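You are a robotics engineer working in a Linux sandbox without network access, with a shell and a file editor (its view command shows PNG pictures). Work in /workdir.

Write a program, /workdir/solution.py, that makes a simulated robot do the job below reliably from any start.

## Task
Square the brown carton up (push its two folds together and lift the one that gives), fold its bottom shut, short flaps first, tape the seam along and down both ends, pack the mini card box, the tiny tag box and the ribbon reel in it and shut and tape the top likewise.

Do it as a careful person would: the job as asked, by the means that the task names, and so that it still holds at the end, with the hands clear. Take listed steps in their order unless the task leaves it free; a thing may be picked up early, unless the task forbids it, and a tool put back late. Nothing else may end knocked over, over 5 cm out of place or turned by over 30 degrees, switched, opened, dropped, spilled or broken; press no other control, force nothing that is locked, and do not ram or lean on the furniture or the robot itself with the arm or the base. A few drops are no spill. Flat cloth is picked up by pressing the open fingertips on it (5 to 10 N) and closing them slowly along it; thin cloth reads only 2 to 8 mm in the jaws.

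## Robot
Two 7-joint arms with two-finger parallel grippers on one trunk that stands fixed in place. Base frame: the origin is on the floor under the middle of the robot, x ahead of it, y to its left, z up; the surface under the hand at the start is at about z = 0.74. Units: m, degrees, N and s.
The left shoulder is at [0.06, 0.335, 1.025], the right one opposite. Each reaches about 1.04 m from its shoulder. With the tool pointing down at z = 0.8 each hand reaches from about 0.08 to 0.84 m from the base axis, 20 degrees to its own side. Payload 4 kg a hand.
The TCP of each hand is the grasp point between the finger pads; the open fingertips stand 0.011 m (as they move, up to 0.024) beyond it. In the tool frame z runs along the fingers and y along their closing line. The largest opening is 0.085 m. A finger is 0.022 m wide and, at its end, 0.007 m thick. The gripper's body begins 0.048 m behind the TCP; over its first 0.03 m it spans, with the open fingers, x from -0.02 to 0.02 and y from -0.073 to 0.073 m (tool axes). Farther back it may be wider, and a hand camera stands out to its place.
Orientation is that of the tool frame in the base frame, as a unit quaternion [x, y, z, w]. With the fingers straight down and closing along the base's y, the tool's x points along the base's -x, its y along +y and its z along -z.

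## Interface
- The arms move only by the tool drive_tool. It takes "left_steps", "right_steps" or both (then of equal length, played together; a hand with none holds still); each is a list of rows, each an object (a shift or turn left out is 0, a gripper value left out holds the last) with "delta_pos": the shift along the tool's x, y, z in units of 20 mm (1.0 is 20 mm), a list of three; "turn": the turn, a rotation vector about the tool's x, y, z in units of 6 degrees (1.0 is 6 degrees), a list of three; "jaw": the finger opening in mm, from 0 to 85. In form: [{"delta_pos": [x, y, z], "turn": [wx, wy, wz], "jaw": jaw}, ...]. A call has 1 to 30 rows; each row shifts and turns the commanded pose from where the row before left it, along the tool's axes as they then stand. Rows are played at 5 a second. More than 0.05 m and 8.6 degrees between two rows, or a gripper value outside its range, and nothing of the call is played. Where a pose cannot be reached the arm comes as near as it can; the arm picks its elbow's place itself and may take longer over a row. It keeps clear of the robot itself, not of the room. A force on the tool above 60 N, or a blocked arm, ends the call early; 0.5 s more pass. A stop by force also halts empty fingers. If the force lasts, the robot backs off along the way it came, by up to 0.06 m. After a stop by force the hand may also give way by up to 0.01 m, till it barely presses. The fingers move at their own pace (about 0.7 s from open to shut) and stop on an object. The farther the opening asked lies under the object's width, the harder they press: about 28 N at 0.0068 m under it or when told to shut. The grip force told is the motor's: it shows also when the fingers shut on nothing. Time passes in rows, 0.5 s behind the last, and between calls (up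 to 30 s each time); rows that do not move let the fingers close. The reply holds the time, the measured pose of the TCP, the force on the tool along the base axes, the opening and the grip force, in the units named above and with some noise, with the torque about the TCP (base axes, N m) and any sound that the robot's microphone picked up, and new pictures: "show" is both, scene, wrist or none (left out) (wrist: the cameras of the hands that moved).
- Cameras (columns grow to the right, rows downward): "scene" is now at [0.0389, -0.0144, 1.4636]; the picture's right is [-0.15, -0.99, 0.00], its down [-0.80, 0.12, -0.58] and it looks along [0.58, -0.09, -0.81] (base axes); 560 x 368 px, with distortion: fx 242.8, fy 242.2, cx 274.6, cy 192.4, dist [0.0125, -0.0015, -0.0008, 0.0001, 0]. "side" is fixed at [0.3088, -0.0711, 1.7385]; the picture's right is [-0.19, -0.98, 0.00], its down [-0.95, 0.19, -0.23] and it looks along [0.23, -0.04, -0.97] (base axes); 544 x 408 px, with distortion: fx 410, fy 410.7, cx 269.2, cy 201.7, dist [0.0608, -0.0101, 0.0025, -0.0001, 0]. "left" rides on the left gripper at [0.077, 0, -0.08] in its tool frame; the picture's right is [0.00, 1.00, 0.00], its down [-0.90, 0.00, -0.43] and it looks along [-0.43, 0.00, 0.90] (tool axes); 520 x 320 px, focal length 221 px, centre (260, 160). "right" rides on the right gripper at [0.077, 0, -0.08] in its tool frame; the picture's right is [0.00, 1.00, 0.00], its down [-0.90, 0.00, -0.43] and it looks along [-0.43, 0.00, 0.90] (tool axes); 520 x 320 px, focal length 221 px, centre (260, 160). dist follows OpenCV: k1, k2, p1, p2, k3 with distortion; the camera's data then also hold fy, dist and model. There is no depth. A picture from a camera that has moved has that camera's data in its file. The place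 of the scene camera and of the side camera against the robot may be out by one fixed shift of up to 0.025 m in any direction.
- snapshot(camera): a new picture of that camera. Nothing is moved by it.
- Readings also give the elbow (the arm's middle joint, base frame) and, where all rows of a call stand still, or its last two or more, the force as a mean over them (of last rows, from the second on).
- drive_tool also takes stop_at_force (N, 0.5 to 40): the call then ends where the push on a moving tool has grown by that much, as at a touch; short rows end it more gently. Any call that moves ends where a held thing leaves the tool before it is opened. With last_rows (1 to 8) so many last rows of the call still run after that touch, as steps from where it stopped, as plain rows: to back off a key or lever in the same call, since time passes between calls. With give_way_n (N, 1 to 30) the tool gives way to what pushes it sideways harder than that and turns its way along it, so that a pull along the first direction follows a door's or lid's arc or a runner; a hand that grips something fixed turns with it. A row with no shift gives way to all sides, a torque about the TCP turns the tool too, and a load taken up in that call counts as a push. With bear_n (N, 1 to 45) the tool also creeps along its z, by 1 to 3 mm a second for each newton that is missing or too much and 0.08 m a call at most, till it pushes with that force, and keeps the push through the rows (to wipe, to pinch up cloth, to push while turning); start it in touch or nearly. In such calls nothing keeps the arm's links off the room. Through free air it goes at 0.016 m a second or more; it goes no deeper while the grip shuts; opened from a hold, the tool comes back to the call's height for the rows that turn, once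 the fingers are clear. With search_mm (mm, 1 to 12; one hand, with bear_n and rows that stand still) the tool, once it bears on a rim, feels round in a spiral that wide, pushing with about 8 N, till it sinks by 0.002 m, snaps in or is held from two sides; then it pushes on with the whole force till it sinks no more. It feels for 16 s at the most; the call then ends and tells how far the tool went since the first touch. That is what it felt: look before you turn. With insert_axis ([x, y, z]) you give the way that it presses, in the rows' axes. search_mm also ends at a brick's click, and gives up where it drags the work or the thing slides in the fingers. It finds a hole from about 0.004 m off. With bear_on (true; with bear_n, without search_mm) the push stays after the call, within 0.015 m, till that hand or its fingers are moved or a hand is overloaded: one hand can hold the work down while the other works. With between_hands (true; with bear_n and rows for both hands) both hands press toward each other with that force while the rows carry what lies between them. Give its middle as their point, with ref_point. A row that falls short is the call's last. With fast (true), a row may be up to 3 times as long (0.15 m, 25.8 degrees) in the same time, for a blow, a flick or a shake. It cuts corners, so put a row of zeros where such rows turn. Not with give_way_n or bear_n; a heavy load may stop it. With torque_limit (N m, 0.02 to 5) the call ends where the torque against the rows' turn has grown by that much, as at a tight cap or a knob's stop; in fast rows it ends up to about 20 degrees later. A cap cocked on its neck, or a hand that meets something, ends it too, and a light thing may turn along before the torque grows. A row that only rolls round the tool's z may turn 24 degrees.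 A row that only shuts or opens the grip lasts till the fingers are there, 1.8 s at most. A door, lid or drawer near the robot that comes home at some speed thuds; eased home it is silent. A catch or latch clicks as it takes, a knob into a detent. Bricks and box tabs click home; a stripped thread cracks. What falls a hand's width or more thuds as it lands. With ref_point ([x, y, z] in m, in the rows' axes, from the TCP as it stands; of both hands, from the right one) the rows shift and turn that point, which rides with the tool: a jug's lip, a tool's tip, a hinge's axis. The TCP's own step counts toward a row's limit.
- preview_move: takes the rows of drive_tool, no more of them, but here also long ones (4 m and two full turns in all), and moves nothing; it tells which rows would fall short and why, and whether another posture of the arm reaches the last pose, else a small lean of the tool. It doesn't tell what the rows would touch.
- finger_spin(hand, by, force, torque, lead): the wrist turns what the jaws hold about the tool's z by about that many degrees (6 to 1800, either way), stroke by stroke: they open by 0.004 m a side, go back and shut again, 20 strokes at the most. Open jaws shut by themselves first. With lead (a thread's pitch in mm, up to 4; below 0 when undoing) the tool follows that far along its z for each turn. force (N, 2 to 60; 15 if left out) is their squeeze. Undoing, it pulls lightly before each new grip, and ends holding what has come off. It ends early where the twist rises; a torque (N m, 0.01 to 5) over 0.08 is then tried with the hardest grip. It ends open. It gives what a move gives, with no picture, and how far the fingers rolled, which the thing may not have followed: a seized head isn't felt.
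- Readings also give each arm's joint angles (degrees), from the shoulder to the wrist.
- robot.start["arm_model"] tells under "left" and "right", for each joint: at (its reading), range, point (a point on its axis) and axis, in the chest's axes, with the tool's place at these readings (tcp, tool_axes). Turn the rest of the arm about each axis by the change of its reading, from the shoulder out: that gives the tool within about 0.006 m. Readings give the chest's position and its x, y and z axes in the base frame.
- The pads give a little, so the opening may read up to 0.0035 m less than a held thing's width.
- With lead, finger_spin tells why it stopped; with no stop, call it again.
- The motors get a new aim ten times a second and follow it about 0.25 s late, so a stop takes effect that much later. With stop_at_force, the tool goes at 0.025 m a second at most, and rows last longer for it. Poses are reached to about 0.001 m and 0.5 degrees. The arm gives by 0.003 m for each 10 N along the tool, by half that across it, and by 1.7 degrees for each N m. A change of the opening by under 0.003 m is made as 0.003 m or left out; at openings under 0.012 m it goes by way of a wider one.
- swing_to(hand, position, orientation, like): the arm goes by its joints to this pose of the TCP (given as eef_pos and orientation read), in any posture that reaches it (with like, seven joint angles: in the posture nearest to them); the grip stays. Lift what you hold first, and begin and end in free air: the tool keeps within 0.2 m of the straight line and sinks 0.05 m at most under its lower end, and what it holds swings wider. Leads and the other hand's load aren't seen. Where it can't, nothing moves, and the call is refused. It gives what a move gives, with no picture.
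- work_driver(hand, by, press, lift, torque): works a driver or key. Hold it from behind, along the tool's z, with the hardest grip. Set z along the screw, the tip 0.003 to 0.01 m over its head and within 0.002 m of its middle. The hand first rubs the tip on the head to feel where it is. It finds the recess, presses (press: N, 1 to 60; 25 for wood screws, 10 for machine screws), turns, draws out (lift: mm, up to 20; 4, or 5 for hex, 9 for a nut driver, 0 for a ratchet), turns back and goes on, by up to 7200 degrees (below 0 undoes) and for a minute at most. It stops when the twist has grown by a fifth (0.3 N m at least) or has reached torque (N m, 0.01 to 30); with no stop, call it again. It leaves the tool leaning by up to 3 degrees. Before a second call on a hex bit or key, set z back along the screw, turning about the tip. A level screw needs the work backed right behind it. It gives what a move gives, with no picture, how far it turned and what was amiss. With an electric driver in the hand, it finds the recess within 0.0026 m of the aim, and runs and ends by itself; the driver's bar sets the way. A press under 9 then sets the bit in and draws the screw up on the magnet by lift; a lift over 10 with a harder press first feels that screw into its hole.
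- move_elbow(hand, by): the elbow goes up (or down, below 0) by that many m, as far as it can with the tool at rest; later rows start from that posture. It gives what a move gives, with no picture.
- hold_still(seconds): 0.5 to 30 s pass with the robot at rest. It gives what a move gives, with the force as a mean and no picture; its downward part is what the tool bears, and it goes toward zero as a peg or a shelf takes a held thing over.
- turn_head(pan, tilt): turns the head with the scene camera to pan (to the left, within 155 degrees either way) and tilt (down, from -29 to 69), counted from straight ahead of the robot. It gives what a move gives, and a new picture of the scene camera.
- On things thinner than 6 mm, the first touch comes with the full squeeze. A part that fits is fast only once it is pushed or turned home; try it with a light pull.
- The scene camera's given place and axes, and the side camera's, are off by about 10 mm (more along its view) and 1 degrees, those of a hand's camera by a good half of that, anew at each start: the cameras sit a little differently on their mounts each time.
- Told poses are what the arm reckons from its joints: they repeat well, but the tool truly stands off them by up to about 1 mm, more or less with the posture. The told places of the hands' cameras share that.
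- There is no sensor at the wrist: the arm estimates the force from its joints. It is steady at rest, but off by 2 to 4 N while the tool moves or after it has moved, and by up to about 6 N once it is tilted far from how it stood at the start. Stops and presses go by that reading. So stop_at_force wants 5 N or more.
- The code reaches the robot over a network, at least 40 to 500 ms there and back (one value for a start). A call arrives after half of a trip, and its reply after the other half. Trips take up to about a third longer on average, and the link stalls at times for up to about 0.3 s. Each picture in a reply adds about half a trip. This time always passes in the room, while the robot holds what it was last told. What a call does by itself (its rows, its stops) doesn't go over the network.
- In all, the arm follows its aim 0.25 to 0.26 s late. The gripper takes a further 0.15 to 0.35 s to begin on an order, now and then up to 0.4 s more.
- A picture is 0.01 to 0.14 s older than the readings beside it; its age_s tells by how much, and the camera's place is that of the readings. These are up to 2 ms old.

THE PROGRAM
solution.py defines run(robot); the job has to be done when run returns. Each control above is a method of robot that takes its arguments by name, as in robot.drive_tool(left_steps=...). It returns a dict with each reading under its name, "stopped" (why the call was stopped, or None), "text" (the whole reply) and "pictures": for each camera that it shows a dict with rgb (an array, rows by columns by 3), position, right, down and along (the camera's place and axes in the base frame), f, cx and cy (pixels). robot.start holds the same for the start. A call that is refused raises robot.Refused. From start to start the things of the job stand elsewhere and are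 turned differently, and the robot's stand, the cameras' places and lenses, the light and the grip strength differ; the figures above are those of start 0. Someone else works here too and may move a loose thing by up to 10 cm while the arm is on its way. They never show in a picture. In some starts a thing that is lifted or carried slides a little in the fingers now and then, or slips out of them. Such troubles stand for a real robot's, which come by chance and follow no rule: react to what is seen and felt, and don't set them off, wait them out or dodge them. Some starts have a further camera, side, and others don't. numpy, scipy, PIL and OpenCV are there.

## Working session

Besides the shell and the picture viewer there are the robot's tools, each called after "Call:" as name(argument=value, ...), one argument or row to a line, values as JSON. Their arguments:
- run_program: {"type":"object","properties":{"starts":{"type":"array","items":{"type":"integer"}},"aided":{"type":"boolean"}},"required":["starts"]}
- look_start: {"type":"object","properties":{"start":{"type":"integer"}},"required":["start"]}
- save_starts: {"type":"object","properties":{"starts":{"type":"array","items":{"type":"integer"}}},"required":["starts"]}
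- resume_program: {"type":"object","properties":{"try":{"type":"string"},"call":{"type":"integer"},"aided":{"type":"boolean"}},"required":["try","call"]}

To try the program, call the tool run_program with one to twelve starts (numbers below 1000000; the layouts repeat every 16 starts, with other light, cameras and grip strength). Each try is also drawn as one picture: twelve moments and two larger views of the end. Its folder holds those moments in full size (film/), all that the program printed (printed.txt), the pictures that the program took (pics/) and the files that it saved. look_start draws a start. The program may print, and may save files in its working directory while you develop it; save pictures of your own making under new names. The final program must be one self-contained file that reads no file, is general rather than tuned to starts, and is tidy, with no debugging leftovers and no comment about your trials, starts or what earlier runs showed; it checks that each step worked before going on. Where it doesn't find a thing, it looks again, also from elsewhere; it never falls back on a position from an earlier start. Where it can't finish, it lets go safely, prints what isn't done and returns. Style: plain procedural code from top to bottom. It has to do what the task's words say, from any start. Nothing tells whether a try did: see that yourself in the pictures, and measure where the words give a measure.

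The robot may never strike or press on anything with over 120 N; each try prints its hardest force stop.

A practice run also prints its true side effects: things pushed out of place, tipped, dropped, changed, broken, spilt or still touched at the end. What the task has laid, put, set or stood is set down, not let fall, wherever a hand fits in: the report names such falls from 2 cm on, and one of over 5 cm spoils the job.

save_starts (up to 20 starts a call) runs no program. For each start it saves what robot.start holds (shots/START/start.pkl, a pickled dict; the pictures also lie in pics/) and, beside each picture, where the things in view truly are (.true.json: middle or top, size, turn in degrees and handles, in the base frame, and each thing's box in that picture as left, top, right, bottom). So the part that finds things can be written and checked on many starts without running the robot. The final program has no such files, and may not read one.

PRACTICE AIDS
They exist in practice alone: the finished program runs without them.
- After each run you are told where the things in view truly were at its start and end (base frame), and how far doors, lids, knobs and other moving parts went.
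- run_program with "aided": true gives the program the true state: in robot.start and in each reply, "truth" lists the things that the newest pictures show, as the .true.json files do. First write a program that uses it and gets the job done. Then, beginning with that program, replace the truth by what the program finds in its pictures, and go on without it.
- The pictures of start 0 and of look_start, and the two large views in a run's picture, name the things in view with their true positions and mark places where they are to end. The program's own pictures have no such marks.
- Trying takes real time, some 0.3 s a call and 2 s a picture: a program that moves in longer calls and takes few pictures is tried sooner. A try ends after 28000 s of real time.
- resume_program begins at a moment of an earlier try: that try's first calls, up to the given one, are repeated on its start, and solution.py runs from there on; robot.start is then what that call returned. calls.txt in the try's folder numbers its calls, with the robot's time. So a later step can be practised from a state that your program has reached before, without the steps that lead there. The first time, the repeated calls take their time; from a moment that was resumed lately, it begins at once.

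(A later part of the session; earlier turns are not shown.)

```bash
cd /workdir && cat p2b.py
```

```text
def patches(name):
    """How a thing looks from above: its height and its patches (colour, weight, outline), later ones over earlier."""
    def oblong(length, width, middle=(0, 0, 0)):
        return block(vec(-length, -width, 0) / 2, vec(length, width, 0) / 2)[0] + middle

    def disc(radius, middle=(0, 0, 0)):
        return drum(middle, radius, 0, 0)[0]

    if name == CARTON:
        length, width = LENGTH + WIDTH, HEIGHT + 2 * FLAP
        return 0.008, [("card", -0.7, oblong(length + 0.05, width + 0.05)), ("card", 1, oblong(length, width))]
    if name == GUN:
        return 0.044, [("red", 0.35, oblong(0.128, 0.02, (-0.088, -0.017, 0))), ("orange", 0.3, disc(0.054, GUN_ROLL)),
                       ("red", 0.35, disc(0.037, GUN_ROLL))]
    length, width, height = ITEMS[name]
    if name == REEL:
        return height, [("yellow", -2, disc(0.06)), ("white", 0.3, disc(0.027)), ("yellow", 0.8, disc(0.017))]
    colour = "teal" if name == "mini card box" else "crimson"
    return height, [(colour, -0.7, oblong(length + 0.03, width + 0.03)), (colour, 1, oblong(length, width))]


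def spot(name, views, cells):
    """On which of some cells a thing's colours are matched best, and how well (up to 1)."""
    height, parts = patches(name)
    maps = {colour: np.float32(coloured(views, colour, GRID + height * UP, 0.15)) for colour, _, _ in parts}
    half = int(max(np.linalg.norm(outline, axis=1).max() for _, _, outline in parts) / CELL) + 1
    found = []
    for yaw in range(0, {GUN: 360, REEL: 1}.get(name, 180), 6):
        stencil = np.zeros((2 * half + 1,) * 2, np.uint8)
        for index, (_, _, outline) in enumerate(parts, 1):
            cv2.fillConvexPoly(stencil, np.int32(((outline @ yawed(yaw).T)[:, 1::-1] / CELL + half) * 16), index, shift=4)
        match = cells * sum(weight * cv2.filter2D(maps[colour], -1, (stencil == index) / (stencil == index).sum(),
                                                  borderType=cv2.BORDER_CONSTANT)
                            for index, (colour, weight, _) in enumerate(parts, 1))
        found.append({"name": name, "centre": at_height(GRID.reshape(-1, 3)[match.argmax()], 0), "yaw": yaw,
                      "match": match.max()})
    return max(found, key=lambda thing: thing["match"])


def shows_tape(box, view):
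    """Whether a band that is redder than the card beside it runs along the seam and down the near end."""
    rim, along, across = box_frame(box)
    seam = rim + CARD * UP + np.outer(np.linspace(-0.08, 0.08, 9), along)
    end = rim + (LENGTH / 2 + CARD) * along - np.outer((0.01, 0.017, 0.024), UP)
    for stations, spare in ((seam, 1), (end, 1)):
        redness = tints_at(view, stations[:, None] + np.outer((-0.048, 0.048, -0.007, 0.007), across))[..., 1:].sum(axis=2)
        if not (redness[:, 2:].min(axis=1) - np.fmin(*redness[:, :2].T) > 0.13).sum() >= len(stations) - spare:
            return False
    return True


# ---------------------------------------------------------------- finding the things

def locate_thing(name, views):
    """The gun or one of the things to pack as the views show it on the table, or None."""
    rough = spot(name, views, state["room"] > -0.01)
    if rough["match"] < 0.45:
        return None
    yaws = rough["yaw"] + np.arange(-15, 16, 3) * (name != REEL)
    leeway = {"centre": (0.005, 0.005, 0), "yaw": 4 * (name != REEL)}
    starts = search(thing_shape, rough, views, 0.02, np.unique(yaws), 2)
    thing = best_of(thing_shape, [fit(thing_shape, start, leeway, views) for start in [rough] + starts], views)
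    state["things"][name] = thing
    return thing


def lookouts(name):
    """Where to look for a thing: where it was last seen, where the scene camera shows it, then all over the table."""
    if name in state["things"]:
        yield state["things"][name]["centre"]
    for hand in HANDS:
        park(hand)
    yield spot(name, look("scene"), state["room"] > -0.01)["centre"]
    for x, y in itertools.product((0.42, 0.62), (-0.55, -0.3) if name == GUN else (0.1, -0.1, -0.3)):
        yield vec(x, y, 0)


def find_thing(name, hand):
    for place in lookouts(name):
        pose = viewpoint(hand, at_height(place, TABLE + 0.03), 0.22)
        if best_posture(hand, [pose])[0] >= 0:
            reach(hand, [pose])
            thing = locate_thing(name, look(hand))
            if thing:
                return thing
    raise Trouble(f"the {name} is nowhere to be seen")


def lies_in(name, box):
    """Whether the left camera, from above the open carton, shows a thing in it."""
    local = np.abs((GRID - box["centre"]) @ yawed(box["yaw"]))
    return spot(name, look("left"), (local[..., 0] < LENGTH / 2) & (local[..., 1] < WIDTH / 2))["match"] > 0.4


def gun_in_hand():
    """How the gun sits in the right hand: the TCP's place from the roller and the tool's axes, in the gun's axes."""
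    tcp, tool = measured("right")
    views = [prepared("right", snapshot("right"), masked=False)]

    def gun_to_tool(hold):
        return Rotation.from_rotvec(hold["turn"], degrees=True).as_matrix().T @ yawed(180) @ DOWN

    def shape_of(hold):
        axes = tool @ gun_to_tool(hold).T
        return gun_shape(tcp - axes @ hold["grip"], axes)

    starts = [{"grip": GUN_GRIP + (slid, 0, -0.003), "turn": vec(0, GUN_SLANT + sunk, 0)}
              for slid in (-0.024, -0.016, -0.008, 0, 0.008) for sunk in (-12, 0, 12)]
    leeway = {"grip": (0.006, 0.0007, 0.004), "turn": (1, 6, 1.5)}
    hold = best_of(shape_of, [fit(shape_of, start, leeway, views, (14, 10, 7, 5, 3)) for start in starts], views)
    hold = fit(shape_of, hold, leeway, views, (3, 2, 2))
    if support(shape_of(hold), views) < 0.2 or abs(hold["turn"][1] - GUN_SLANT) > 14 or abs(hold["grip"][0] + 0.06) > 0.018:
        raise Trouble("the gun has shifted in the fingers")
    return {"tcp": hold["grip"] - GUN_ROLLER, "tool": gun_to_tool(hold)}


# ---------------------------------------------------------------- finding the carton

def locate_box(guess, views):
    """The carton as the views show it within a hand's length of a guess; flaps that are taken to be shut stay so."""
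    leeway = {"centre": (0.005, 0.005, 0), "yaw": 3, "angle": 0.1 if guess["angle"] < 8 else 2}
    if guess["stand"] != "lying" and min(guess["flaps"]) < 90:
        leeway["flaps"] = 3
    starts = [guess] + search(carton_shape, guess, views, 0.112, guess["yaw"] + np.arange(-36, 37, 4))
    box = best_of(carton_shape, [fit(carton_shape, start, leeway, views, (4, 3, 2)) for start in starts], views)
    for flap in (2, 3, 0, 1) if "flaps" in leeway else ():
        if flap >= 2 or max(box["flaps"][2:]) < 25:
            others = [{**box, "flaps": np.where(np.arange(4) == flap, angle, box["flaps"])} for angle in range(-45, 106, 5)]
            box = best_of(carton_shape, [box] + others, views)
    return fit(carton_shape, box, leeway, views, (3, 2, 1.5, 1.5))


def other_states(box):
    """How else the carton may stand after a step that was meant to leave it like this."""
    if box["stand"] == "lying":
        tube = {**box, "stand": "inverted", "angle": 87, "flaps": (0, 0, 0, 0)}
        return [{**box, "angle": angle} for angle in (2, 25, 45, 65, 87)] + [tube]
    shut = [{**box, "flaps": (90, 90, angle, angle)} for angle in (52, 90)]
    if box["stand"] == "inverted":
        return shut + [{**box, "stand": stand, "flaps": (0, 0, 0, 0)} for stand in ("lying", "upright")]
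    return shut + [{**box, "stand": "inverted", "flaps": (90, 90, 90, 90)}]


def box_viewpoint(hand, box):
    height = {"lying": 0.07 * sin(box["angle"]), "inverted": 0.125, "upright": 0.08}[box["stand"]]
    target = at_height(box["centre"], TABLE + height)
    if hand == "right":
        return viewpoint(hand, target, 0.24)
    axes = hand_axes(heading(-75), heading(105), 36)
    return target + axes @ (0.03, 0, -0.27), axes, 85


def find_box(expected):
    """Looks where the carton is and how it stands: with the scene camera and the left one, then with the right one."""
    for hand, other in (HANDS, HANDS[::-1]):
        if hand in state["loads"]:
            break
        if other not in state["loads"]:
            park(other)
        reach(hand, [box_viewpoint(hand, expected)])
        views = look("scene", hand)
        box = locate_box(expected, views)
        if support(carton_shape(box), views) < 0.23:
            box = best_of(carton_shape, [box] + [locate_box(guess, views) for guess in other_states(expected)], views)
        if support(carton_shape(box), views) > 0.18:
            taped = box["stand"] != "lying" and min(box["flaps"][2:]) > 75 and shows_tape(box, views[0])
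            return {**box, "taped": taped, **({"flaps": (90, 90, 90, 90)} if taped else {})}
    raise Trouble("the carton can't be made out")


def glance(box, *hands):
    """The carton as the cameras show it from where they are; raises Trouble if it has clearly been moved."""
    views, leeway = look("scene", *hands), {"centre": (0.002, 0.002, 0), "yaw": 1}
    starts = [box] + search(carton_shape, box, views, 0.112, box["yaw"] + np.arange(-36, 37, 6), 1)
    here, there = (fit(carton_shape, start, leeway, views) for start in starts)
    moved = evidence(carton_shape(there), views)[0] > 1.4 * evidence(carton_shape(here), views)[0] + 15
    if moved and not same_place(there, box, 0.012, 6):
        raise Trouble("the carton has been moved")
    return there if moved else here


# ---------------------------------------------------------------- the first look

def pads_shape(_):
    """The pads of the open fingers, in the tool's axes."""
    outline = np.array([(-0.011, 0, -0.0264), (0.011, 0, -0.0264), (0.011, 0, 0.0063), (0.007, 0, 0.011),
                        (-0.007, 0, 0.011), (-0.011, 0, 0.0063)])
    return [prism(outline + (0, side * 0.0426, 0), vec(0, side * 0.0056, 0)) for side in (-1, 1)]


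def views_round(centre):
    """Three views of a place by each hand's camera, and the same views of its own fingers, in the tool's axes."""
    views, of_fingers = [], {hand: [] for hand in HANDS}
    for hand in HANDS:
        for turn in (-120, 0, 120):
            reach(hand, [viewpoint(hand, at_height(centre, TABLE), 0.29, turn)])
            picture, (tcp, tool) = snapshot(hand), measured(hand)
            views.append(prepared(hand, picture))
            view = prepared(hand, picture, masked=False)
            of_fingers[hand].append({**view, "position": (view["position"] - tcp) @ tool, "axes": tool.T @ view["axes"]})
        park(hand)
    return views, of_fingers


def calibrate(rough, scenes, views, of_fingers):
    """Fits the flat carton and the errors of the cameras' mounts to the views, and returns the carton."""
    def fit_all(flat, hand_leeway, spreads):
        leeway = {"centre": (0.02, 0.02, 0), "yaw": 5, "left": hand_leeway, "right": hand_leeway,
                  "scene": (0.015, 0.015, 0.02, 0.02, 0.02, 0.02)}
        flat = fit(carton_shape, {**flat, **state["mounts"]}, leeway, scenes + views, spreads)
        state["mounts"] = {camera: flat.pop(camera) for camera in state["mounts"]}
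        return flat

    guess = {"stand": "lying", "centre": rough["centre"], "angle": 2}
    yaws = wrapped(rough["yaw"] + np.r_[-9:10:3, 171:190:3])
    starts = search(carton_shape, guess, views, 0.072, yaws, 4)
    flat = best_of(carton_shape, [fit(carton_shape, start, {"centre": (0.005, 0.005, 0), "yaw": 3}, views) for start in starts], views)
    seen, = search(carton_shape, {**flat, "centre": rough["centre"]}, scenes, 0.02, [flat["yaw"]], 1)
    state["mounts"]["scene"][:3] = (flat["centre"] - seen["centre"]) @ scenes[0]["axes"]
    flat = fit_all(flat, (0.002, 0.002, 0.003, 0.002, 0.002, 0), (6, 5, 4, 3, 2, 1.5))
    for spreads in ((6, 5, 4, 3, 2, 1.5), (2, 1.5)):
        for hand in HANDS:
            state["mounts"] = fit(pads_shape, state["mounts"], {hand: (0.002, 0.002, 0.002, 0, 0, 0.002)}, of_fingers[hand], spreads)
        flat = fit_all(flat, (0, 0, 0, 0.005, 0.005, 0), (2, 1.5, 1.5))
    return flat


def survey():
    """Maps the table and finds the flat carton, whose edges also tell how the cameras truly sit, and the other things."""
    for pan, tilt in ((-12, 54), (-12, 54), (-22, 58), (-4, 50)):
        state["mounts"] = {camera: np.zeros(6) for camera in ("scene", *HANDS)}
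        for hand in HANDS:
            park(hand)
        scenes = [prepared("scene", note(state["robot"].turn_head(pan=pan, tilt=tilt))["pictures"]["scene"])]
        state["wood"] = {"scene": wood_tint(scenes)}
        map_table(scenes[0])
        rough = spot(CARTON, scenes, (state["room"] > 0.06) & (GRID[..., 0] < 0.75))
        views, of_fingers = views_round(rough["centre"])
        scenes += look("scene")
        flat = calibrate(rough, scenes, views, of_fingers)
        if min(support(carton_shape(flat), [view]) for view in scenes + views) > 0.12:
            break
    else:
        raise Trouble("the flat carton can't be made out")
    state["wood"].update({hand: wood_tint([view for view in views if view["camera"] == hand]) for hand in HANDS})
    map_table(scenes[-1])
    for name in (*ITEMS, GUN):
        locate_thing(name, scenes[-1:] + views[1::3]) or find_thing(name, "right" if name == GUN else "left")
    state["gun home"] = state["things"][GUN]
    return flat
```

```bash
cd /workdir && cat p3_job.py
```

```text
# ---------------------------------------------------------------- choosing room on the table

def clearance(centre, yaw, half_length, half_width, discs):
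    """The gap between a rectangle and the nearest of the discs (x, y, radius)."""
    local = np.abs((discs[:, :2] - centre[:2]) @ yawed(yaw)[:2, :2]) - (half_length, half_width)
    return (np.linalg.norm(np.maximum(local, 0), axis=1) + np.minimum(local.max(axis=1), 0) - discs[:, 2]).min()


def lack(room, wanted):
    return max(0.0, wanted - room)


def loose_things(but=None):
    return np.array([disc for name, discs in state["discs"].items() if name != but for disc in discs])


def squaring_place(flat):
    """The middle and yaw at which the flat carton is best squared: where it lies, if there is room."""
    discs, middle, yaw = loose_things(), flat["centre"], wrapped(flat["yaw"] + 90) - 90

    def cost(shift, new_yaw):
        centre, along, across = middle + shift, heading(new_yaw), heading(new_yaw + 90)
        crowding = sum(lack(clearance(middle + shift * share, yaw + (new_yaw - yaw) * share ** 2,
                                      0.165, 0.114, discs), 0.002) for share in np.linspace(0.125, 1, 8)) / 4
        crowding += lack(clearance(centre - 0.182 * along, new_yaw, 0.018, 0.033, discs), 0.003)
        crowding += lack(clearance(centre + 0.19 * along, new_yaw, 0.025, 0.07, discs), 0.005)
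        crowding += sum(lack(table_room(centre + x * along + y * across), room)
                        for x, y, room in ((-0.17, 0, 0.02), (0, -0.08, 0), (-0.16, 0.114, 0), (0.16, 0.114, 0.01)))
        for hand, x in (("left", -0.17), ("right", 0.16)):
            span = np.linalg.norm((centre + x * along - shoulder(hand))[:2])
            crowding += lack(span, 0.30) + lack(0.60, span)
        effort = np.linalg.norm(shift) + 0.001 * abs(new_yaw - yaw)
        best_yaw = -93 + 70 * ((centre + WIDTH / 2 * along)[1] + 0.22)
        return crowding + 0.002 * lack(13, abs(new_yaw - best_yaw)) + 0.03 * effort + 0.002 * (effort > 0)

    options = itertools.product([vec(x, y, 0) for x in np.arange(-5, 6) * 0.02 for y in np.arange(-8, 6) * 0.015],
                                (yaw, -82, -92, -102))
    shift, new_yaw = min(options, key=lambda option: cost(*option))
    return middle + shift, new_yaw


def working_place():
    """Where the carton stands for the rest of the job, and the yaw of its seam.

    The right arm can draw the gun over it only along a line that passes just outside its shoulder.
    """
    discs, places = loose_things(), []
    for span, bearing, skew in itertools.product(np.arange(0.42, 0.485, 0.01), range(8, 34, 2), (4, 6, 8, 10, 12)):
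        centre, yaw = at_height(shoulder("right"), 0) + span * heading(bearing), 180 + bearing + skew
        roll, wrist = centre - 0.18 * heading(yaw), centre - 0.15 * heading(yaw) + 0.26 * heading(yaw + 90)
        cost = lack(clearance(centre, 0, 0, 0, discs), 0.125) + lack(table_room(centre), 0.13)
        cost += lack(table_room(roll), -0.005) + lack(table_room(wrist), -0.08)
        cost += 0.1 * abs(span - 0.45) + 0.0001 * abs(bearing - 16) + 0.001 * abs(skew - 8 + 150 * (span - 0.45))
        places.append((cost, centre, yaw))
    return min(places, key=lambda place: place[0])[1:]


# ---------------------------------------------------------------- squaring the carton

def slide_flat(flat, middle, yaw):
    """Slides the flat carton over the table under the fingertips of both hands."""
    start, start_yaw = flat["centre"], wrapped(flat["yaw"] + 90) - 90

    def pose(hand, share, lift):
        along = heading(start_yaw + (yaw - start_yaw) * share ** 2)
        outward, top = (along, 0.0117) if hand == "right" else (-along, 0.0085)
        point = at_height(start + (middle - start) * share + 0.115 * outward, TABLE + top + lift)
        ahead = at_height(point - shoulder(hand), 0)
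        return touching(point, UP, hand_axes(-along, unit(ahead), np.clip(130 * (0.40 - np.linalg.norm(ahead)), 0, 18)))

    for hand in HANDS:
        reach(hand, [pose(hand, 0, 0.06), pose(hand, 0, 0), pose(hand, 1, 0)])
    move_both(pose, [(0, 0.01)], step=0.02)
    move_both(pose, [(0, -0.005)], step=0.004)
    move_both(pose, [(share, -0.005) for share in np.linspace(0.1, 1, 10)], step=0.008, turn=4)
    move_both(pose, [(1, 0.05)], step=0.02)


def square_up(flat):
    """Pushes the two folds together, lifts the right one and bends the walls past square, so that they stay."""
    along, across, opened = heading(flat["yaw"]), heading(flat["yaw"] + 90), flat["angle"]
    left_fold = at_height(flat["centre"], TABLE) - along * (LENGTH + WIDTH * cos(opened)) / 2

    def fingers(hand, x, z, lean):
        outward = 1 if hand == "right" else -1
        axes = about(across, outward * lean) @ yawed(flat["yaw"]) @ DOWN
        edge = left_fold + x * along + z * UP
        return edge - axes[:, 2] * tip_length(50) - outward * 0.011 * axes[:, 0], axes, 50

    def slide(angle):
        return WIDTH * max(0, cos(opened) - cos(min(angle, 90))) if angle > 16 else 0

    def stop(angle, lean, back=0.0, lift=0.0):
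        x = 0.0015 + slide(angle) - 0.003 * sin(angle) * (angle > 16) * (1 if angle < 60 else 0.7)
        return fingers("left", x - back, 0.0012 + 0.022 * sin(lean) + lift, lean)

    def arc(angle, press, lift=0.0):
        radius = WIDTH - press
        return fingers("right", slide(angle) + LENGTH + radius * cos(angle), CARD + radius * sin(angle) + lift, 8)

    first = max(opened, 2)
    reach("left", [stop(0, 6, 0.011, 0.06), stop(0, 6), stop(90, 22)])
    reach("right", [arc(first, -0.015, 0.06), arc(first, 0), arc(90, 0), arc(137, 0)])
    if go({"left": [stop(0, 6, 0.011, 0.01)], "right": [arc(first, -0.015, 0.01)]}, step=0.008, feel=10):
        raise Trouble("something lies beside a fold")
    go({"left": [stop(0, 6, 0.007), stop(0, 6)], "right": [arc(first, -0.010), arc(first, 0.004)]}, step=0.004)
    for angle, press in ((4, 0.008), (8, 0.012), (12, 0.015), (16, 0.015)):
        if angle > opened:
            move("right", arc(angle, press), step=0.005)
    for angle, lean, press in ((22, 6, 0.011), (30, 6, 0.010), (45, 6, 0.008), (60, 10, 0.007), (70, 16, 0.006),
                               (80, 20, 0.006), (90, 22, 0.006)):
        if angle > opened:
            go({"left": [stop(angle, lean)], "right": [arc(angle, press)]}, step=0.008, turn=5)
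    move("left", stop(90, 22, 0.03), stop(90, 20, 0.06, 0.1), stop(90, 20, 0.18, 0.22))
    for angle, press in ((100, 0.004), (110, 0.002), (120, -0.001), (130, -0.002), (137, -0.002)):
        move("right", arc(angle, press), step=0.008)
    wait(100)
    move("right", arc(120, -0.001), arc(110, 0.002), arc(100, 0.003), arc(88, 0.002), step=0.008)
    move("right", arc(88, -0.02), step=0.004)
    move("right", arc(88, -0.02, 0.08))
    return {"stand": "lying", "centre": at_height(left_fold + along * (slide(90) + LENGTH / 2), 0),
            "yaw": flat["yaw"], "angle": 87}


# ---------------------------------------------------------------- moving the squared carton

def carry(start, end, half, rolls, tilts):
    """Squeezes the carton between the shut fingertips of both hands, rolls it about that line and sets it down.

    start and end are the point midway between the fingertips and the yaw of the line from left to right.
    Of the rolls, and of the tilts by which the fingers point down, those that suit the arms are taken.
    """
    def tip(hand, first, tilt, roll, point, yaw, rolled, tilted, out):
        inward, angle = heading(yaw) * (1 if hand == "left" else -1), first + rolled * roll
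        level = about(heading(yaw), angle) @ np.column_stack([UP, np.cross(inward, UP), inward])
        edge = (0.011 * abs(cos(angle)) + 0.007 * abs(sin(angle))) * UP
        tilting = about(np.cross(UP, inward), tilted * tilt)
        return point - inward * (half + out) + edge - tilting @ (edge + 0.024 * inward), tilting @ level, 0

    def plan(hand, roll):
        return max((best_posture(hand, [tip(hand, *hold, roll, *station) for station in whole])[0], hold)
                   for hold in itertools.product((90, -90), tilts))

    def pose(hand, *station):
        return tip(hand, *plans[roll][hand][1], roll, *station)

    (source, yaw), (target, new_yaw), squeeze = start, end, -0.005
    if rolls == (0,):
        aloft = [(source + 0.02 * UP, yaw, 0, 1), (target + 0.02 * UP, new_yaw, 1, 1)]
    else:
        free, free_yaw = vec(0.47, -0.16, TABLE + 0.19), new_yaw + wrapped(-88 - new_yaw) / 2
        aloft = [(at_height(source, free[2]), yaw, 0, 1), (free, free_yaw, 0, 1), (free, free_yaw, 0, 0),
                 (free, free_yaw, 0.5, 0), (free, free_yaw, 1, 0), (free, free_yaw, 1, 1),
                 (at_height(target, free[2]), new_yaw, 1, 1)]
    aloft = [(*station, squeeze) for station in aloft]
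    down, away = (target - 0.002 * UP, new_yaw, 1, 1), (target + 0.15 * UP, new_yaw, 1, 1, 0.04)
    whole = [(source + 0.13 * UP, yaw, 0, 1, 0.04), (source, yaw, 0, 1, 0.025), (source, yaw, 0, 1, squeeze), *aloft,
             (*down, squeeze), (*down, 0.03), away]
    plans = {roll: {hand: plan(hand, roll) for hand in HANDS} for roll in rolls}
    roll = max(rolls, key=lambda roll: min(plans[roll].values()))
    for hand in HANDS:
        reach(hand, [pose(hand, *station) for station in whole])
    move_both(pose, whole[1:2], step=0.025)
    move_both(pose, whole[2:3], step=0.004)
    move_both(pose, aloft + [(target + 0.008 * UP, new_yaw, 1, 1, squeeze)], step=0.012, turn=5.5)
    move_both(pose, [(*down, squeeze), (*down, 0.012)], step=0.003)
    move_both(pose, whole[-2:])


def stand_up(box):
    """Stands the lying tube on its top flaps, where it has room to be turned."""
    spot, _ = state["place"] = working_place()
    carry((at_height(box["centre"], TABLE + 0.071), box["yaw"]), (at_height(spot, TABLE + FLAP + HEIGHT / 2), -85),
          LENGTH / 2 + CARD, (-90,), (40,))
    return {"stand": "inverted", "centre": spot, "yaw": 275, "angle": box["angle"], "flaps": (0, 0, 0, 0)}


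def turn_lengthwise(box):
    """Turns the standing tube by a long flap till its seam runs toward the robot."""
    spot, travel = state["place"]
    centre, yaw = box["centre"], travel + wrapped(box["yaw"] - travel - 30, 180) + 30

    def pose(middle, now, z, opening):
        flap = middle + (WIDTH + CARD) / 2 * heading(now + 90)
        return at_height(flap, rim_height(box) + FLAP + z), yawed(now) @ DOWN, opening

    way = [pose(centre, now, -0.004, 0) for now in np.linspace(yaw, travel, 6)] + [pose(spot, travel, -0.004, 0)]
    reach("right", [pose(centre, yaw, 0.05, 44), *way])
    move("right", pose(centre, yaw, -0.005, 44), step=0.015)
    set_jaws("right", 0)
    move("right", *way[1:], step=0.01, turn=5)
    set_jaws("right", 44)
    move("right", pose(spot, travel, 0.06, 44))
    return {**box, "centre": spot, "yaw": travel}


def turn_over(box):
    """Turns the carton onto its taped bottom."""
    spot, travel = state["place"]
    carry((at_height(box["centre"], TABLE + 0.084), box["yaw"] + 90), (at_height(spot, TABLE + 0.079), travel + 90),
          WIDTH / 2 + CARD, (180, -180), (40, 52))
    return {"stand": "upright", "centre": spot, "yaw": travel, "angle": 180 - box["angle"], "flaps": (0, 0, 0, 0)}


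def out_of_place(box):
    spot, travel = state["place"]
    return np.linalg.norm(box["centre"] - spot) > 0.02 or abs(wrapped(box["yaw"] - travel, 180)) > 6


def put_in_place(box):
    spot, travel = state["place"]
    grip = rim_height(box) - 0.025
    carry((at_height(box["centre"], grip), box["yaw"] + 90), (at_height(spot, grip), travel + 90),
          WIDTH / 2 + CARD, (0,), (40, 52))
    return {**box, "centre": spot, "yaw": travel}


# ---------------------------------------------------------------- folding the flaps

def box_frame(box):
    """The middle of the upper rim, the way along the seam toward the robot, and the way to the robot's right."""
    return at_height(box["centre"], rim_height(box)), heading(box["yaw"]), heading(box["yaw"] + 90)


def on_flap(hinge, outward, angle, distance, axes, off=0.0):
    """The shut fingertips on the outer face of a flap that is folded in by an angle."""
    normal = outward * cos(angle) + UP * sin(angle)
    point = hinge + distance * (UP * cos(angle) - outward * sin(angle))
    return touching(point + normal * (CARD + off), normal, axes)


def fold_short_flaps(box):
    """Bends both short flaps past flat and holds them there till they keep the fold.

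    Over the packed things they go down till they touch them.
    """
    rim, along, _ = box_frame(box)

    def pose(hand, angle, off=0.0, lift=0.0):
        outward, axes = -along, hand_axes(-along, -along, np.interp(angle, (35, 80), (0, 14)))
        if hand == "left":
            outward, axes = along, about(along, np.interp(angle, (50, 130, 150), (28, 9, 4))) @ hand_axes(along, along, 12)
        return on_flap(rim + outward * LENGTH / 2 + (lift - 0.0045) * UP, outward, angle, 0.05, axes, off)

    first = min(box["flaps"][:2])
    deepest = 152 if box["stand"] == "inverted" else 146
    for hand in ("right", "left"):
        reach(hand, [pose(hand, first, 0.02, 0.06), pose(hand, first), pose(hand, deepest)])
    move_both(pose, [(first, 0.02)], step=0.02)
    move_both(pose, [(angle,) for angle in np.linspace(first, deepest, 11)], step=0.008)
    wait(20)
    move_both(pose, [(angle,) for angle in np.linspace(deepest, 80, 5)] + [(60, 0, 0.07)], step=0.012)
    return {**box, "flaps": (88, 88, *box["flaps"][2:])}


def fold_long_flaps(box):
    """Folds both long flaps flat and holds them, so that they spring back only part of the way.

    Together they would wedge the short flaps between them, so the right hand backs the carton while the left folds.
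    """
    rim, along, across = box_frame(box)
    axes = {"left": hand_axes(-along, -across, 40), "right": hand_axes(across, across, 30)}

    def pose(hand, angle, off=0.0, lift=0.0):
        outward = across if hand == "right" else -across
        return on_flap(rim + outward * WIDTH / 2 + lift * UP, outward, angle, 0.045, axes[hand], off)

    def backing(off):
        return touching(rim + (WIDTH / 2 + CARD + off) * across - 0.008 * UP, across, axes["right"])

    def arc(hand):
        return [pose(hand, angle) for angle in np.linspace(first[hand], 88, 8)]

    first = dict(zip(HANDS, box["flaps"][2:]))
    outside = {hand: pose(hand, min(first[hand], 0), 0.025, 0.06) for hand in HANDS}
    reach("left", [outside["left"], *arc("left")])
    reach("right", [outside["right"], backing(0.04), backing(0), *arc("right")])
    go({"left": [pose("left", first["left"], 0.02)], "right": [backing(0.04)]}, step=0.02)
    move("right", backing(0), step=0.008)
    if move("left", *arc("left"), step=0.007, feel=30):
        go({"left": [pose("left", first["left"], 0.025), outside["left"]], "right": [backing(0.04), outside["right"]]}, step=0.015)
        raise Trouble("a long flap jams on the short ones")
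    move("left", pose("left", 90, -0.006), step=0.004)
    move("right", backing(0.04), pose("right", first["right"], 0.02), step=0.015)
    move("right", *arc("right"), pose("right", 90, -0.004), step=0.007)
    wait(20)
    move_both(pose, [(75,), (60,), (45,), (30, 0.03, 0.03), (0, 0.08, 0.08)], step=0.015)
    return {**box, "flaps": (88, 88, 52, 52)}


def spread_long_flaps(box):
    """Bends both long flaps outward, to make room for the hand."""
    rim, along, across = box_frame(box)

    def pose(hand, angle, inside=0.0, lift=0.0):
        outward = across if hand == "right" else -across
        normal = outward * cos(angle) + UP * sin(angle)
        point = rim + outward * WIDTH / 2 + 0.05 * (UP * cos(angle) - outward * sin(angle)) + lift * UP
        return touching(point - normal * inside, -normal, hand_axes(across if hand == "right" else -along, outward, 15))

    for hand in HANDS:
        reach(hand, [pose(hand, 0, -0.02, 0.08), pose(hand, 0, 0.02), pose(hand, -50)])
    move_both(pose, [(0, 0.022, 0.04), (0, 0.022)], step=0.02)
    move_both(pose, [(0,), (-17,), (-34,), (-50,)], step=0.008)
    wait(2)
    move_both(pose, [(-20,), (0, 0.005, 0.01), (0, 0, 0.07), (0, -0.10, 0.12)], step=0.015)
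    return {**box, "flaps": (0, 0, -25, -25)}


# ---------------------------------------------------------------- taping

def gun_axes(travel, tilt):
    """The gun upright on the line of travel: nose down at tilt 0, and ahead of the handle above 0."""
    along = heading(travel)
    nose, roll_side = along * sin(tilt) - UP * cos(tilt), -along * cos(tilt) - UP * sin(tilt)
    return np.column_stack([nose, roll_side, np.cross(nose, roll_side)])


def gun_grasp(gun):
    axes = yawed(gun["yaw"])
    return at_height(gun["centre"], TABLE + GUN_THICKNESS / 2) + axes @ GUN_GRIP, axes @ yawed(180) @ DOWN


def gun_rest(slant=33):
    """Where the gun hangs between table and carton, with the fingers slanting down to it."""
    return vec(0.42, -0.44, 1.12), gun_axes(185, 0) @ pitched(-slant) @ yawed(180) @ DOWN


def holds_gun():
    return 17 < gap("right") < 30


def check_gun():
    if not holds_gun():
        raise Trouble("the gun isn't in the fingers")


def gun_rising(grasp):
    """The way along which the gun turns in the fingers, by its weight, while its nose stays on the table."""
    return [shifted(grasp[:2], 0.203 * (sin(droop) * UP + (1 - cos(droop)) * grasp[1][:, 0])) for droop in (11, 22, 34)]


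def take_gun():
    """Takes the gun by its handle and lets it sink to a slant in the fingers, where they hold it best against twist."""
    grasp = gun_grasp(find_gun())
    state.setdefault("gun home", grasp)
    rising = gun_rising(grasp)
    away = [shifted(rising[-1], 0.15 * UP), gun_rest(80), gun_rest()]
    reach("right", [(*shifted(grasp, 0.07 * UP), 50), grasp, *rising, *away])
    if move("right", grasp, step=0.008, feel=10):
        raise Trouble("the fingers met something over the gun's handle")
    set_jaws("right", 19)
    wait(0.5)
    move("right", *rising, step=0.008)
    set_jaws("right", 0)
    wait(0.5)
    check_gun()
    move("right", *away, step=0.03, turn=6)
    check_gun()


def put_gun_back():
    grasp = state["gun home"]
    rising = gun_rising(grasp)
    move("right", gun_rest(), gun_rest(80), shifted(rising[-1], 0.15 * UP), shifted(rising[-1], 0.04 * UP), step=0.03, turn=6)
    move("right", *rising[::-1], shifted(grasp, 0.002 * UP), step=0.008)
    set_jaws("right", 50)
    move("right", shifted(grasp, 0.12 * UP))


def lay_tape(box):
    """Rolls the tape up the far end, along the seam and down the near end, and cuts it there.

    x runs along the seam from its middle toward the robot, z up from the rim; both tell the roller's axle.
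    """
    def gun_pose(x, z, tilt):
        rim, along, _ = box_frame(box)
        axes = gun_axes(box["yaw"], tilt)
        return rim + x * along + (z + 0.0025) * UP + axes @ held["tcp"], axes @ held["tool"]

    def press(x, z, tilt, inward, depth, force, stiffness):
        """Presses the roller from free air on a face, and returns the depth that gives the force."""
        rim, along, _ = box_frame(box)
        settle("right")
        unloaded = wrench("right")
        for attempt in range(3):
            move("right", gun_pose(x + depth * inward[0], z + depth * inward[1], tilt), step=0.004)
            felt = push_at("right", rim + x * along + z * UP, -inward[0] * along - inward[1] * UP, unloaded)
            print('>> press', inward, depth, felt)
            if abs(felt - force) < 0.15 * force or attempt == 2:
                return depth
            depth += np.clip(0.7 * (force - felt) / stiffness, -0.003, 0.004)

    def hold(z):
        rim, along, _ = box_frame(box)
        back = heading(box["yaw"] - 35)
        return touching(rim + 0.07 * along + (CARD + z) * UP, UP, hand_axes(-back, back, 24), 56)

    def pin(z, aside):
        rim, along, across = box_frame(box)
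        return touching(rim - 0.062 * along - aside * across + (CARD + z) * UP, UP, hand_axes(-along, -across, 45))

    wall = LENGTH / 2 + CARD
    off_wall, top = wall + ROLLER_RADIUS, ROLLER_RADIUS - 0.005
    beside = shifted(hold(0.06), -0.15 * heading(box["yaw"] + 90))
    reach("left", [hold(0.09), hold(0), beside, pin(0.05, 0.1), pin(0, 0)])
    move("left", hold(0.05), step=0.008)
    move("left", hold(-0.011), step=0.008)
    box = find_box({**box, "flaps": (90, 90, 90, 90)}, stay=True)
    held = gun_in_hand()

    move("right", gun_pose(-0.11, 0.06, -18), gun_pose(-0.124, 0.02, -12), gun_pose(-0.122, -0.058, 2), step=0.025)
    far = press(-off_wall, -0.058, 2, (1, 0), 0.018, 5.8, 300) - off_wall
    move("right", gun_pose(far, -0.005, -6), gun_pose(far, 0.015, -9), gun_pose(0.008 - wall, top, -10), step=0.004, turn=3)
    move("right", gun_pose(0, top, 0), step=0.008)

    move("left", hold(0.03), beside, pin(0.05, 0.1), pin(0.015, 0.053), step=0.03, turn=6)
    move("left", pin(-0.012, 0.053), step=0.006)
    look_at_far_end(box)
    move("right", gun_pose(0, top, 0), gun_pose(wall - 0.002, top, 0), step=0.008)
    move("left", pin(0.01, 0.053), pin(0.01, 0), pin(-0.014, 0), step=0.008)

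    move("right", gun_pose(wall + 0.004, 0.012, 0), gun_pose(wall + 0.012, 0.014, -20), gun_pose(wall + 0.016, 0.012, -57),
         step=0.008, turn=5)
    held = gun_in_hand()
    move("right", gun_pose(off_wall + 0.007, -0.004, -57), step=0.006)
    near = off_wall - press(off_wall, -0.004, -57, (-1, 0), 0.011, 6.5, 580)
    move("right", gun_pose(near, -0.06, -57), step=0.004)
    for tilt in (-48, -40, -33):
        blade = gun_axes(box["yaw"], tilt) @ (GUN_ROLLER - GUN_BLADE) @ heading(box["yaw"])
        move("right", gun_pose(near + 0.002 + max(0, blade - ROLLER_RADIUS), -0.06, tilt), step=0.006, turn=3)
        if "snap" in state["readings"]["text"]:
            break
    move("right", gun_pose(0.145, -0.06, max(tilt, -40)), step=0.006)
    move("right", gun_pose(0.15, 0.05, -25), gun_rest(), step=0.025, turn=6)
    move("left", pin(0.03, 0), pin(0.10, 0.10))
    return box


# ---------------------------------------------------------------- packing

def grasp_for(name, item):
    """The best grasp of a thing across its width, or None where the arm can't take it as it lies."""
    _, width, height = ITEMS[name]

    def grasp(azimuth):
        axes = hand_axes(heading(azimuth), -heading(azimuth), GRASP_LEAN)
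        return at_height(item["centre"], TABLE + grasp_height(name)) - 0.004 * heading(azimuth), axes, 1000 * width + 24

    def worth(azimuth):
        pose = grasp(azimuth)
        room = clearance(pose[0], azimuth + 90, pose[2] / 2000 + 0.008, 0.012, loose_things(but=name))
        comfort = best_posture("left", [shifted(pose, 0.06 * UP), pose])[0]
        return min(comfort, 24) - 100 * (comfort < 2) - 2000 * lack(room, 0.005)

    turns = range(0, 360, 45) if name == "ribbon reel" else (0, 180)
    best, azimuth = max((worth(item["yaw"] + turn), item["yaw"] + turn) for turn in turns)
    return grasp(azimuth) if best > -50 else None


def grasp_height(name):
    return max(ITEMS[name][2] - 0.002, 0.027)


def draw_nearer(name, item):
    """Hooks the fingertips behind a thing that lies too far off and draws it over the table."""
    inward = unit(at_height(vec(0.2, 0.25, 0) - item["centre"], 0))
    behind = np.hypot(*ITEMS[name][:2]) / 2 + 0.02

    def pose(drawn, lift):
        tip = at_height(item["centre"], TABLE + 0.008 + lift) + (drawn - behind) * inward
        return touching(tip, UP, hand_axes(-inward, inward, 30), 22)

    reach("left", [pose(0, 0.06), pose(0, 0), pose(0.13, 0)])
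    move("left", pose(0, 0), step=0.008, feel=10)
    move("left", pose(0.13, 0), pose(0.12, 0.01), pose(0.11, 0.07), step=0.008)
    return {**item, "centre": item["centre"] + 0.10 * inward}


def pick_up(name):
    """Takes a thing from the table; it is looked at once more from just above, in case it has been moved."""
    item = find_item(name)
    for _ in range(5):
        grasp = grasp_for(name, item)
        if grasp is None:
            draw_nearer(name, item)
            item = find_item(name)
            continue
        reach("left", [shifted(grasp, 0.05 * UP), grasp])
        planned, item = item, find_item(name, stay=True)
        if (np.linalg.norm(item["centre"] - planned["centre"]) < 0.005
                and (name == "ribbon reel" or abs(wrapped(item["yaw"] - planned["yaw"], 180)) < 5)):
            break
    else:
        raise Trouble(f"the {name} can't be taken where it lies")
    if move("left", shifted(grasp, item["centre"] - planned["centre"]), step=0.008, feel=10):
        move("left", shifted(grasp, 0.06 * UP))
        raise Trouble(f"the fingers met something over the {name}")
    set_jaws("left", 1000 * ITEMS[name][1] - 5)
    wait(0.5)
    move("left", shifted(aimed("left"), 0.05 * UP), step=0.015)
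    check_held(name)


def check_held(name):
    if abs(gap("left") - 1000 * ITEMS[name][1] + 1.5) > 3:
        raise Trouble(f"the {name} isn't in the fingers")


def pack(name, box, end):
    """Picks a thing up and sets it down in the carton: at its near end (1), its far end (-1) or the middle (0)."""
    width = ITEMS[name][1]

    def inside(z, x=1.0):
        rim, along, across = box_frame(box)
        tilt = 25 * abs(end)
        axes = about(across, -end * 25) @ hand_axes(across, -across, GRASP_LEAN)
        floor = TABLE + 2 * CARD + grasp_height(name) * cos(tilt) + width / 2 * sin(tilt)
        return at_height(rim + end * x * (0.0705 - width / 2) * along + 0.005 * across, floor + z), axes

    pick_up(name)
    reach("left", [inside(0.22, 0.7), inside(0)])
    check_held(name)
    box = find_box(box, stay=True)
    move("left", inside(0.15, 0.7))
    move("left", inside(0.06, 0.7), inside(0.03), inside(0.002), step=0.008, feel=8)
    low = aimed("left")
    if low[0][2] > inside(0.036)[0][2]:
        move("left", inside(0.2, 0.7), step=0.02)
        raise Trouble(f"the {name} met something on its way into the carton")
    set_jaws("left", 1000 * width + (14 if end else 8))
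    wait(0.5)
    move("left", shifted(low, -0.035 * low[1][:, 2]), step=0.008)
    move("left", inside(0.08, 0.6), inside(0.2, 0.6), step=0.02)
    return box


def make_room(box):
    """Opens the fingers between the two boxes, which slides them to the ends of the carton."""
    rim, _, across = box_frame(box)

    def pose(z, opening):
        return at_height(rim + 0.005 * across, TABLE + 0.046 + z), hand_axes(across, -across, GRASP_LEAN), opening

    reach("left", [pose(0.19, 15), pose(0, 15)])
    move("left", pose(0.05, 15), step=0.02)
    if not move("left", pose(0, 15), step=0.008, feel=8):
        move("left", *[pose(0, opening) for opening in (30, 45, 55, 63)])
        set_jaws("left", 40)
    move("left", pose(0.19, 40), step=0.025)
    return box


# ---------------------------------------------------------------- the job

def shut_and_tape(box):
    if out_of_place(box):
        box = find_box(put_in_place(box))
    box = find_box(fold_short_flaps(box))
    box = find_box(fold_long_flaps(box))
    take_gun()
    box = lay_tape(find_box(box))
    put_gun_back()
    look_at_tape(box)
    return find_box(box)


def run(robot):
    state.update(robot=robot, readings=dict(robot.start))
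    load_arms(robot.start)
    state["aim"] = {hand: measured(hand) for hand in HANDS}
    flat = survey()
    middle, yaw = squaring_place(flat)
    if np.linalg.norm(middle - flat["centre"]) > 0.005 or abs(wrapped(yaw - flat["yaw"])) > 3:
        slide_flat(flat, middle, yaw)
        flat = find_box({**flat, "centre": middle, "yaw": yaw})
    box = find_box(square_up(flat))
    box = find_box(stand_up(box))
    box = find_box(turn_lengthwise(box))
    box = shut_and_tape(box)
    box = find_box(turn_over(box))
    box = find_box(spread_long_flaps(box))
    for name, end in zip(ITEMS, (-1, 1, 0)):
        if end == 0:
            make_room(box)
        box = find_box(pack(name, box, end))
    shut_and_tape(box)
    for hand in HANDS:
        park(hand)
```

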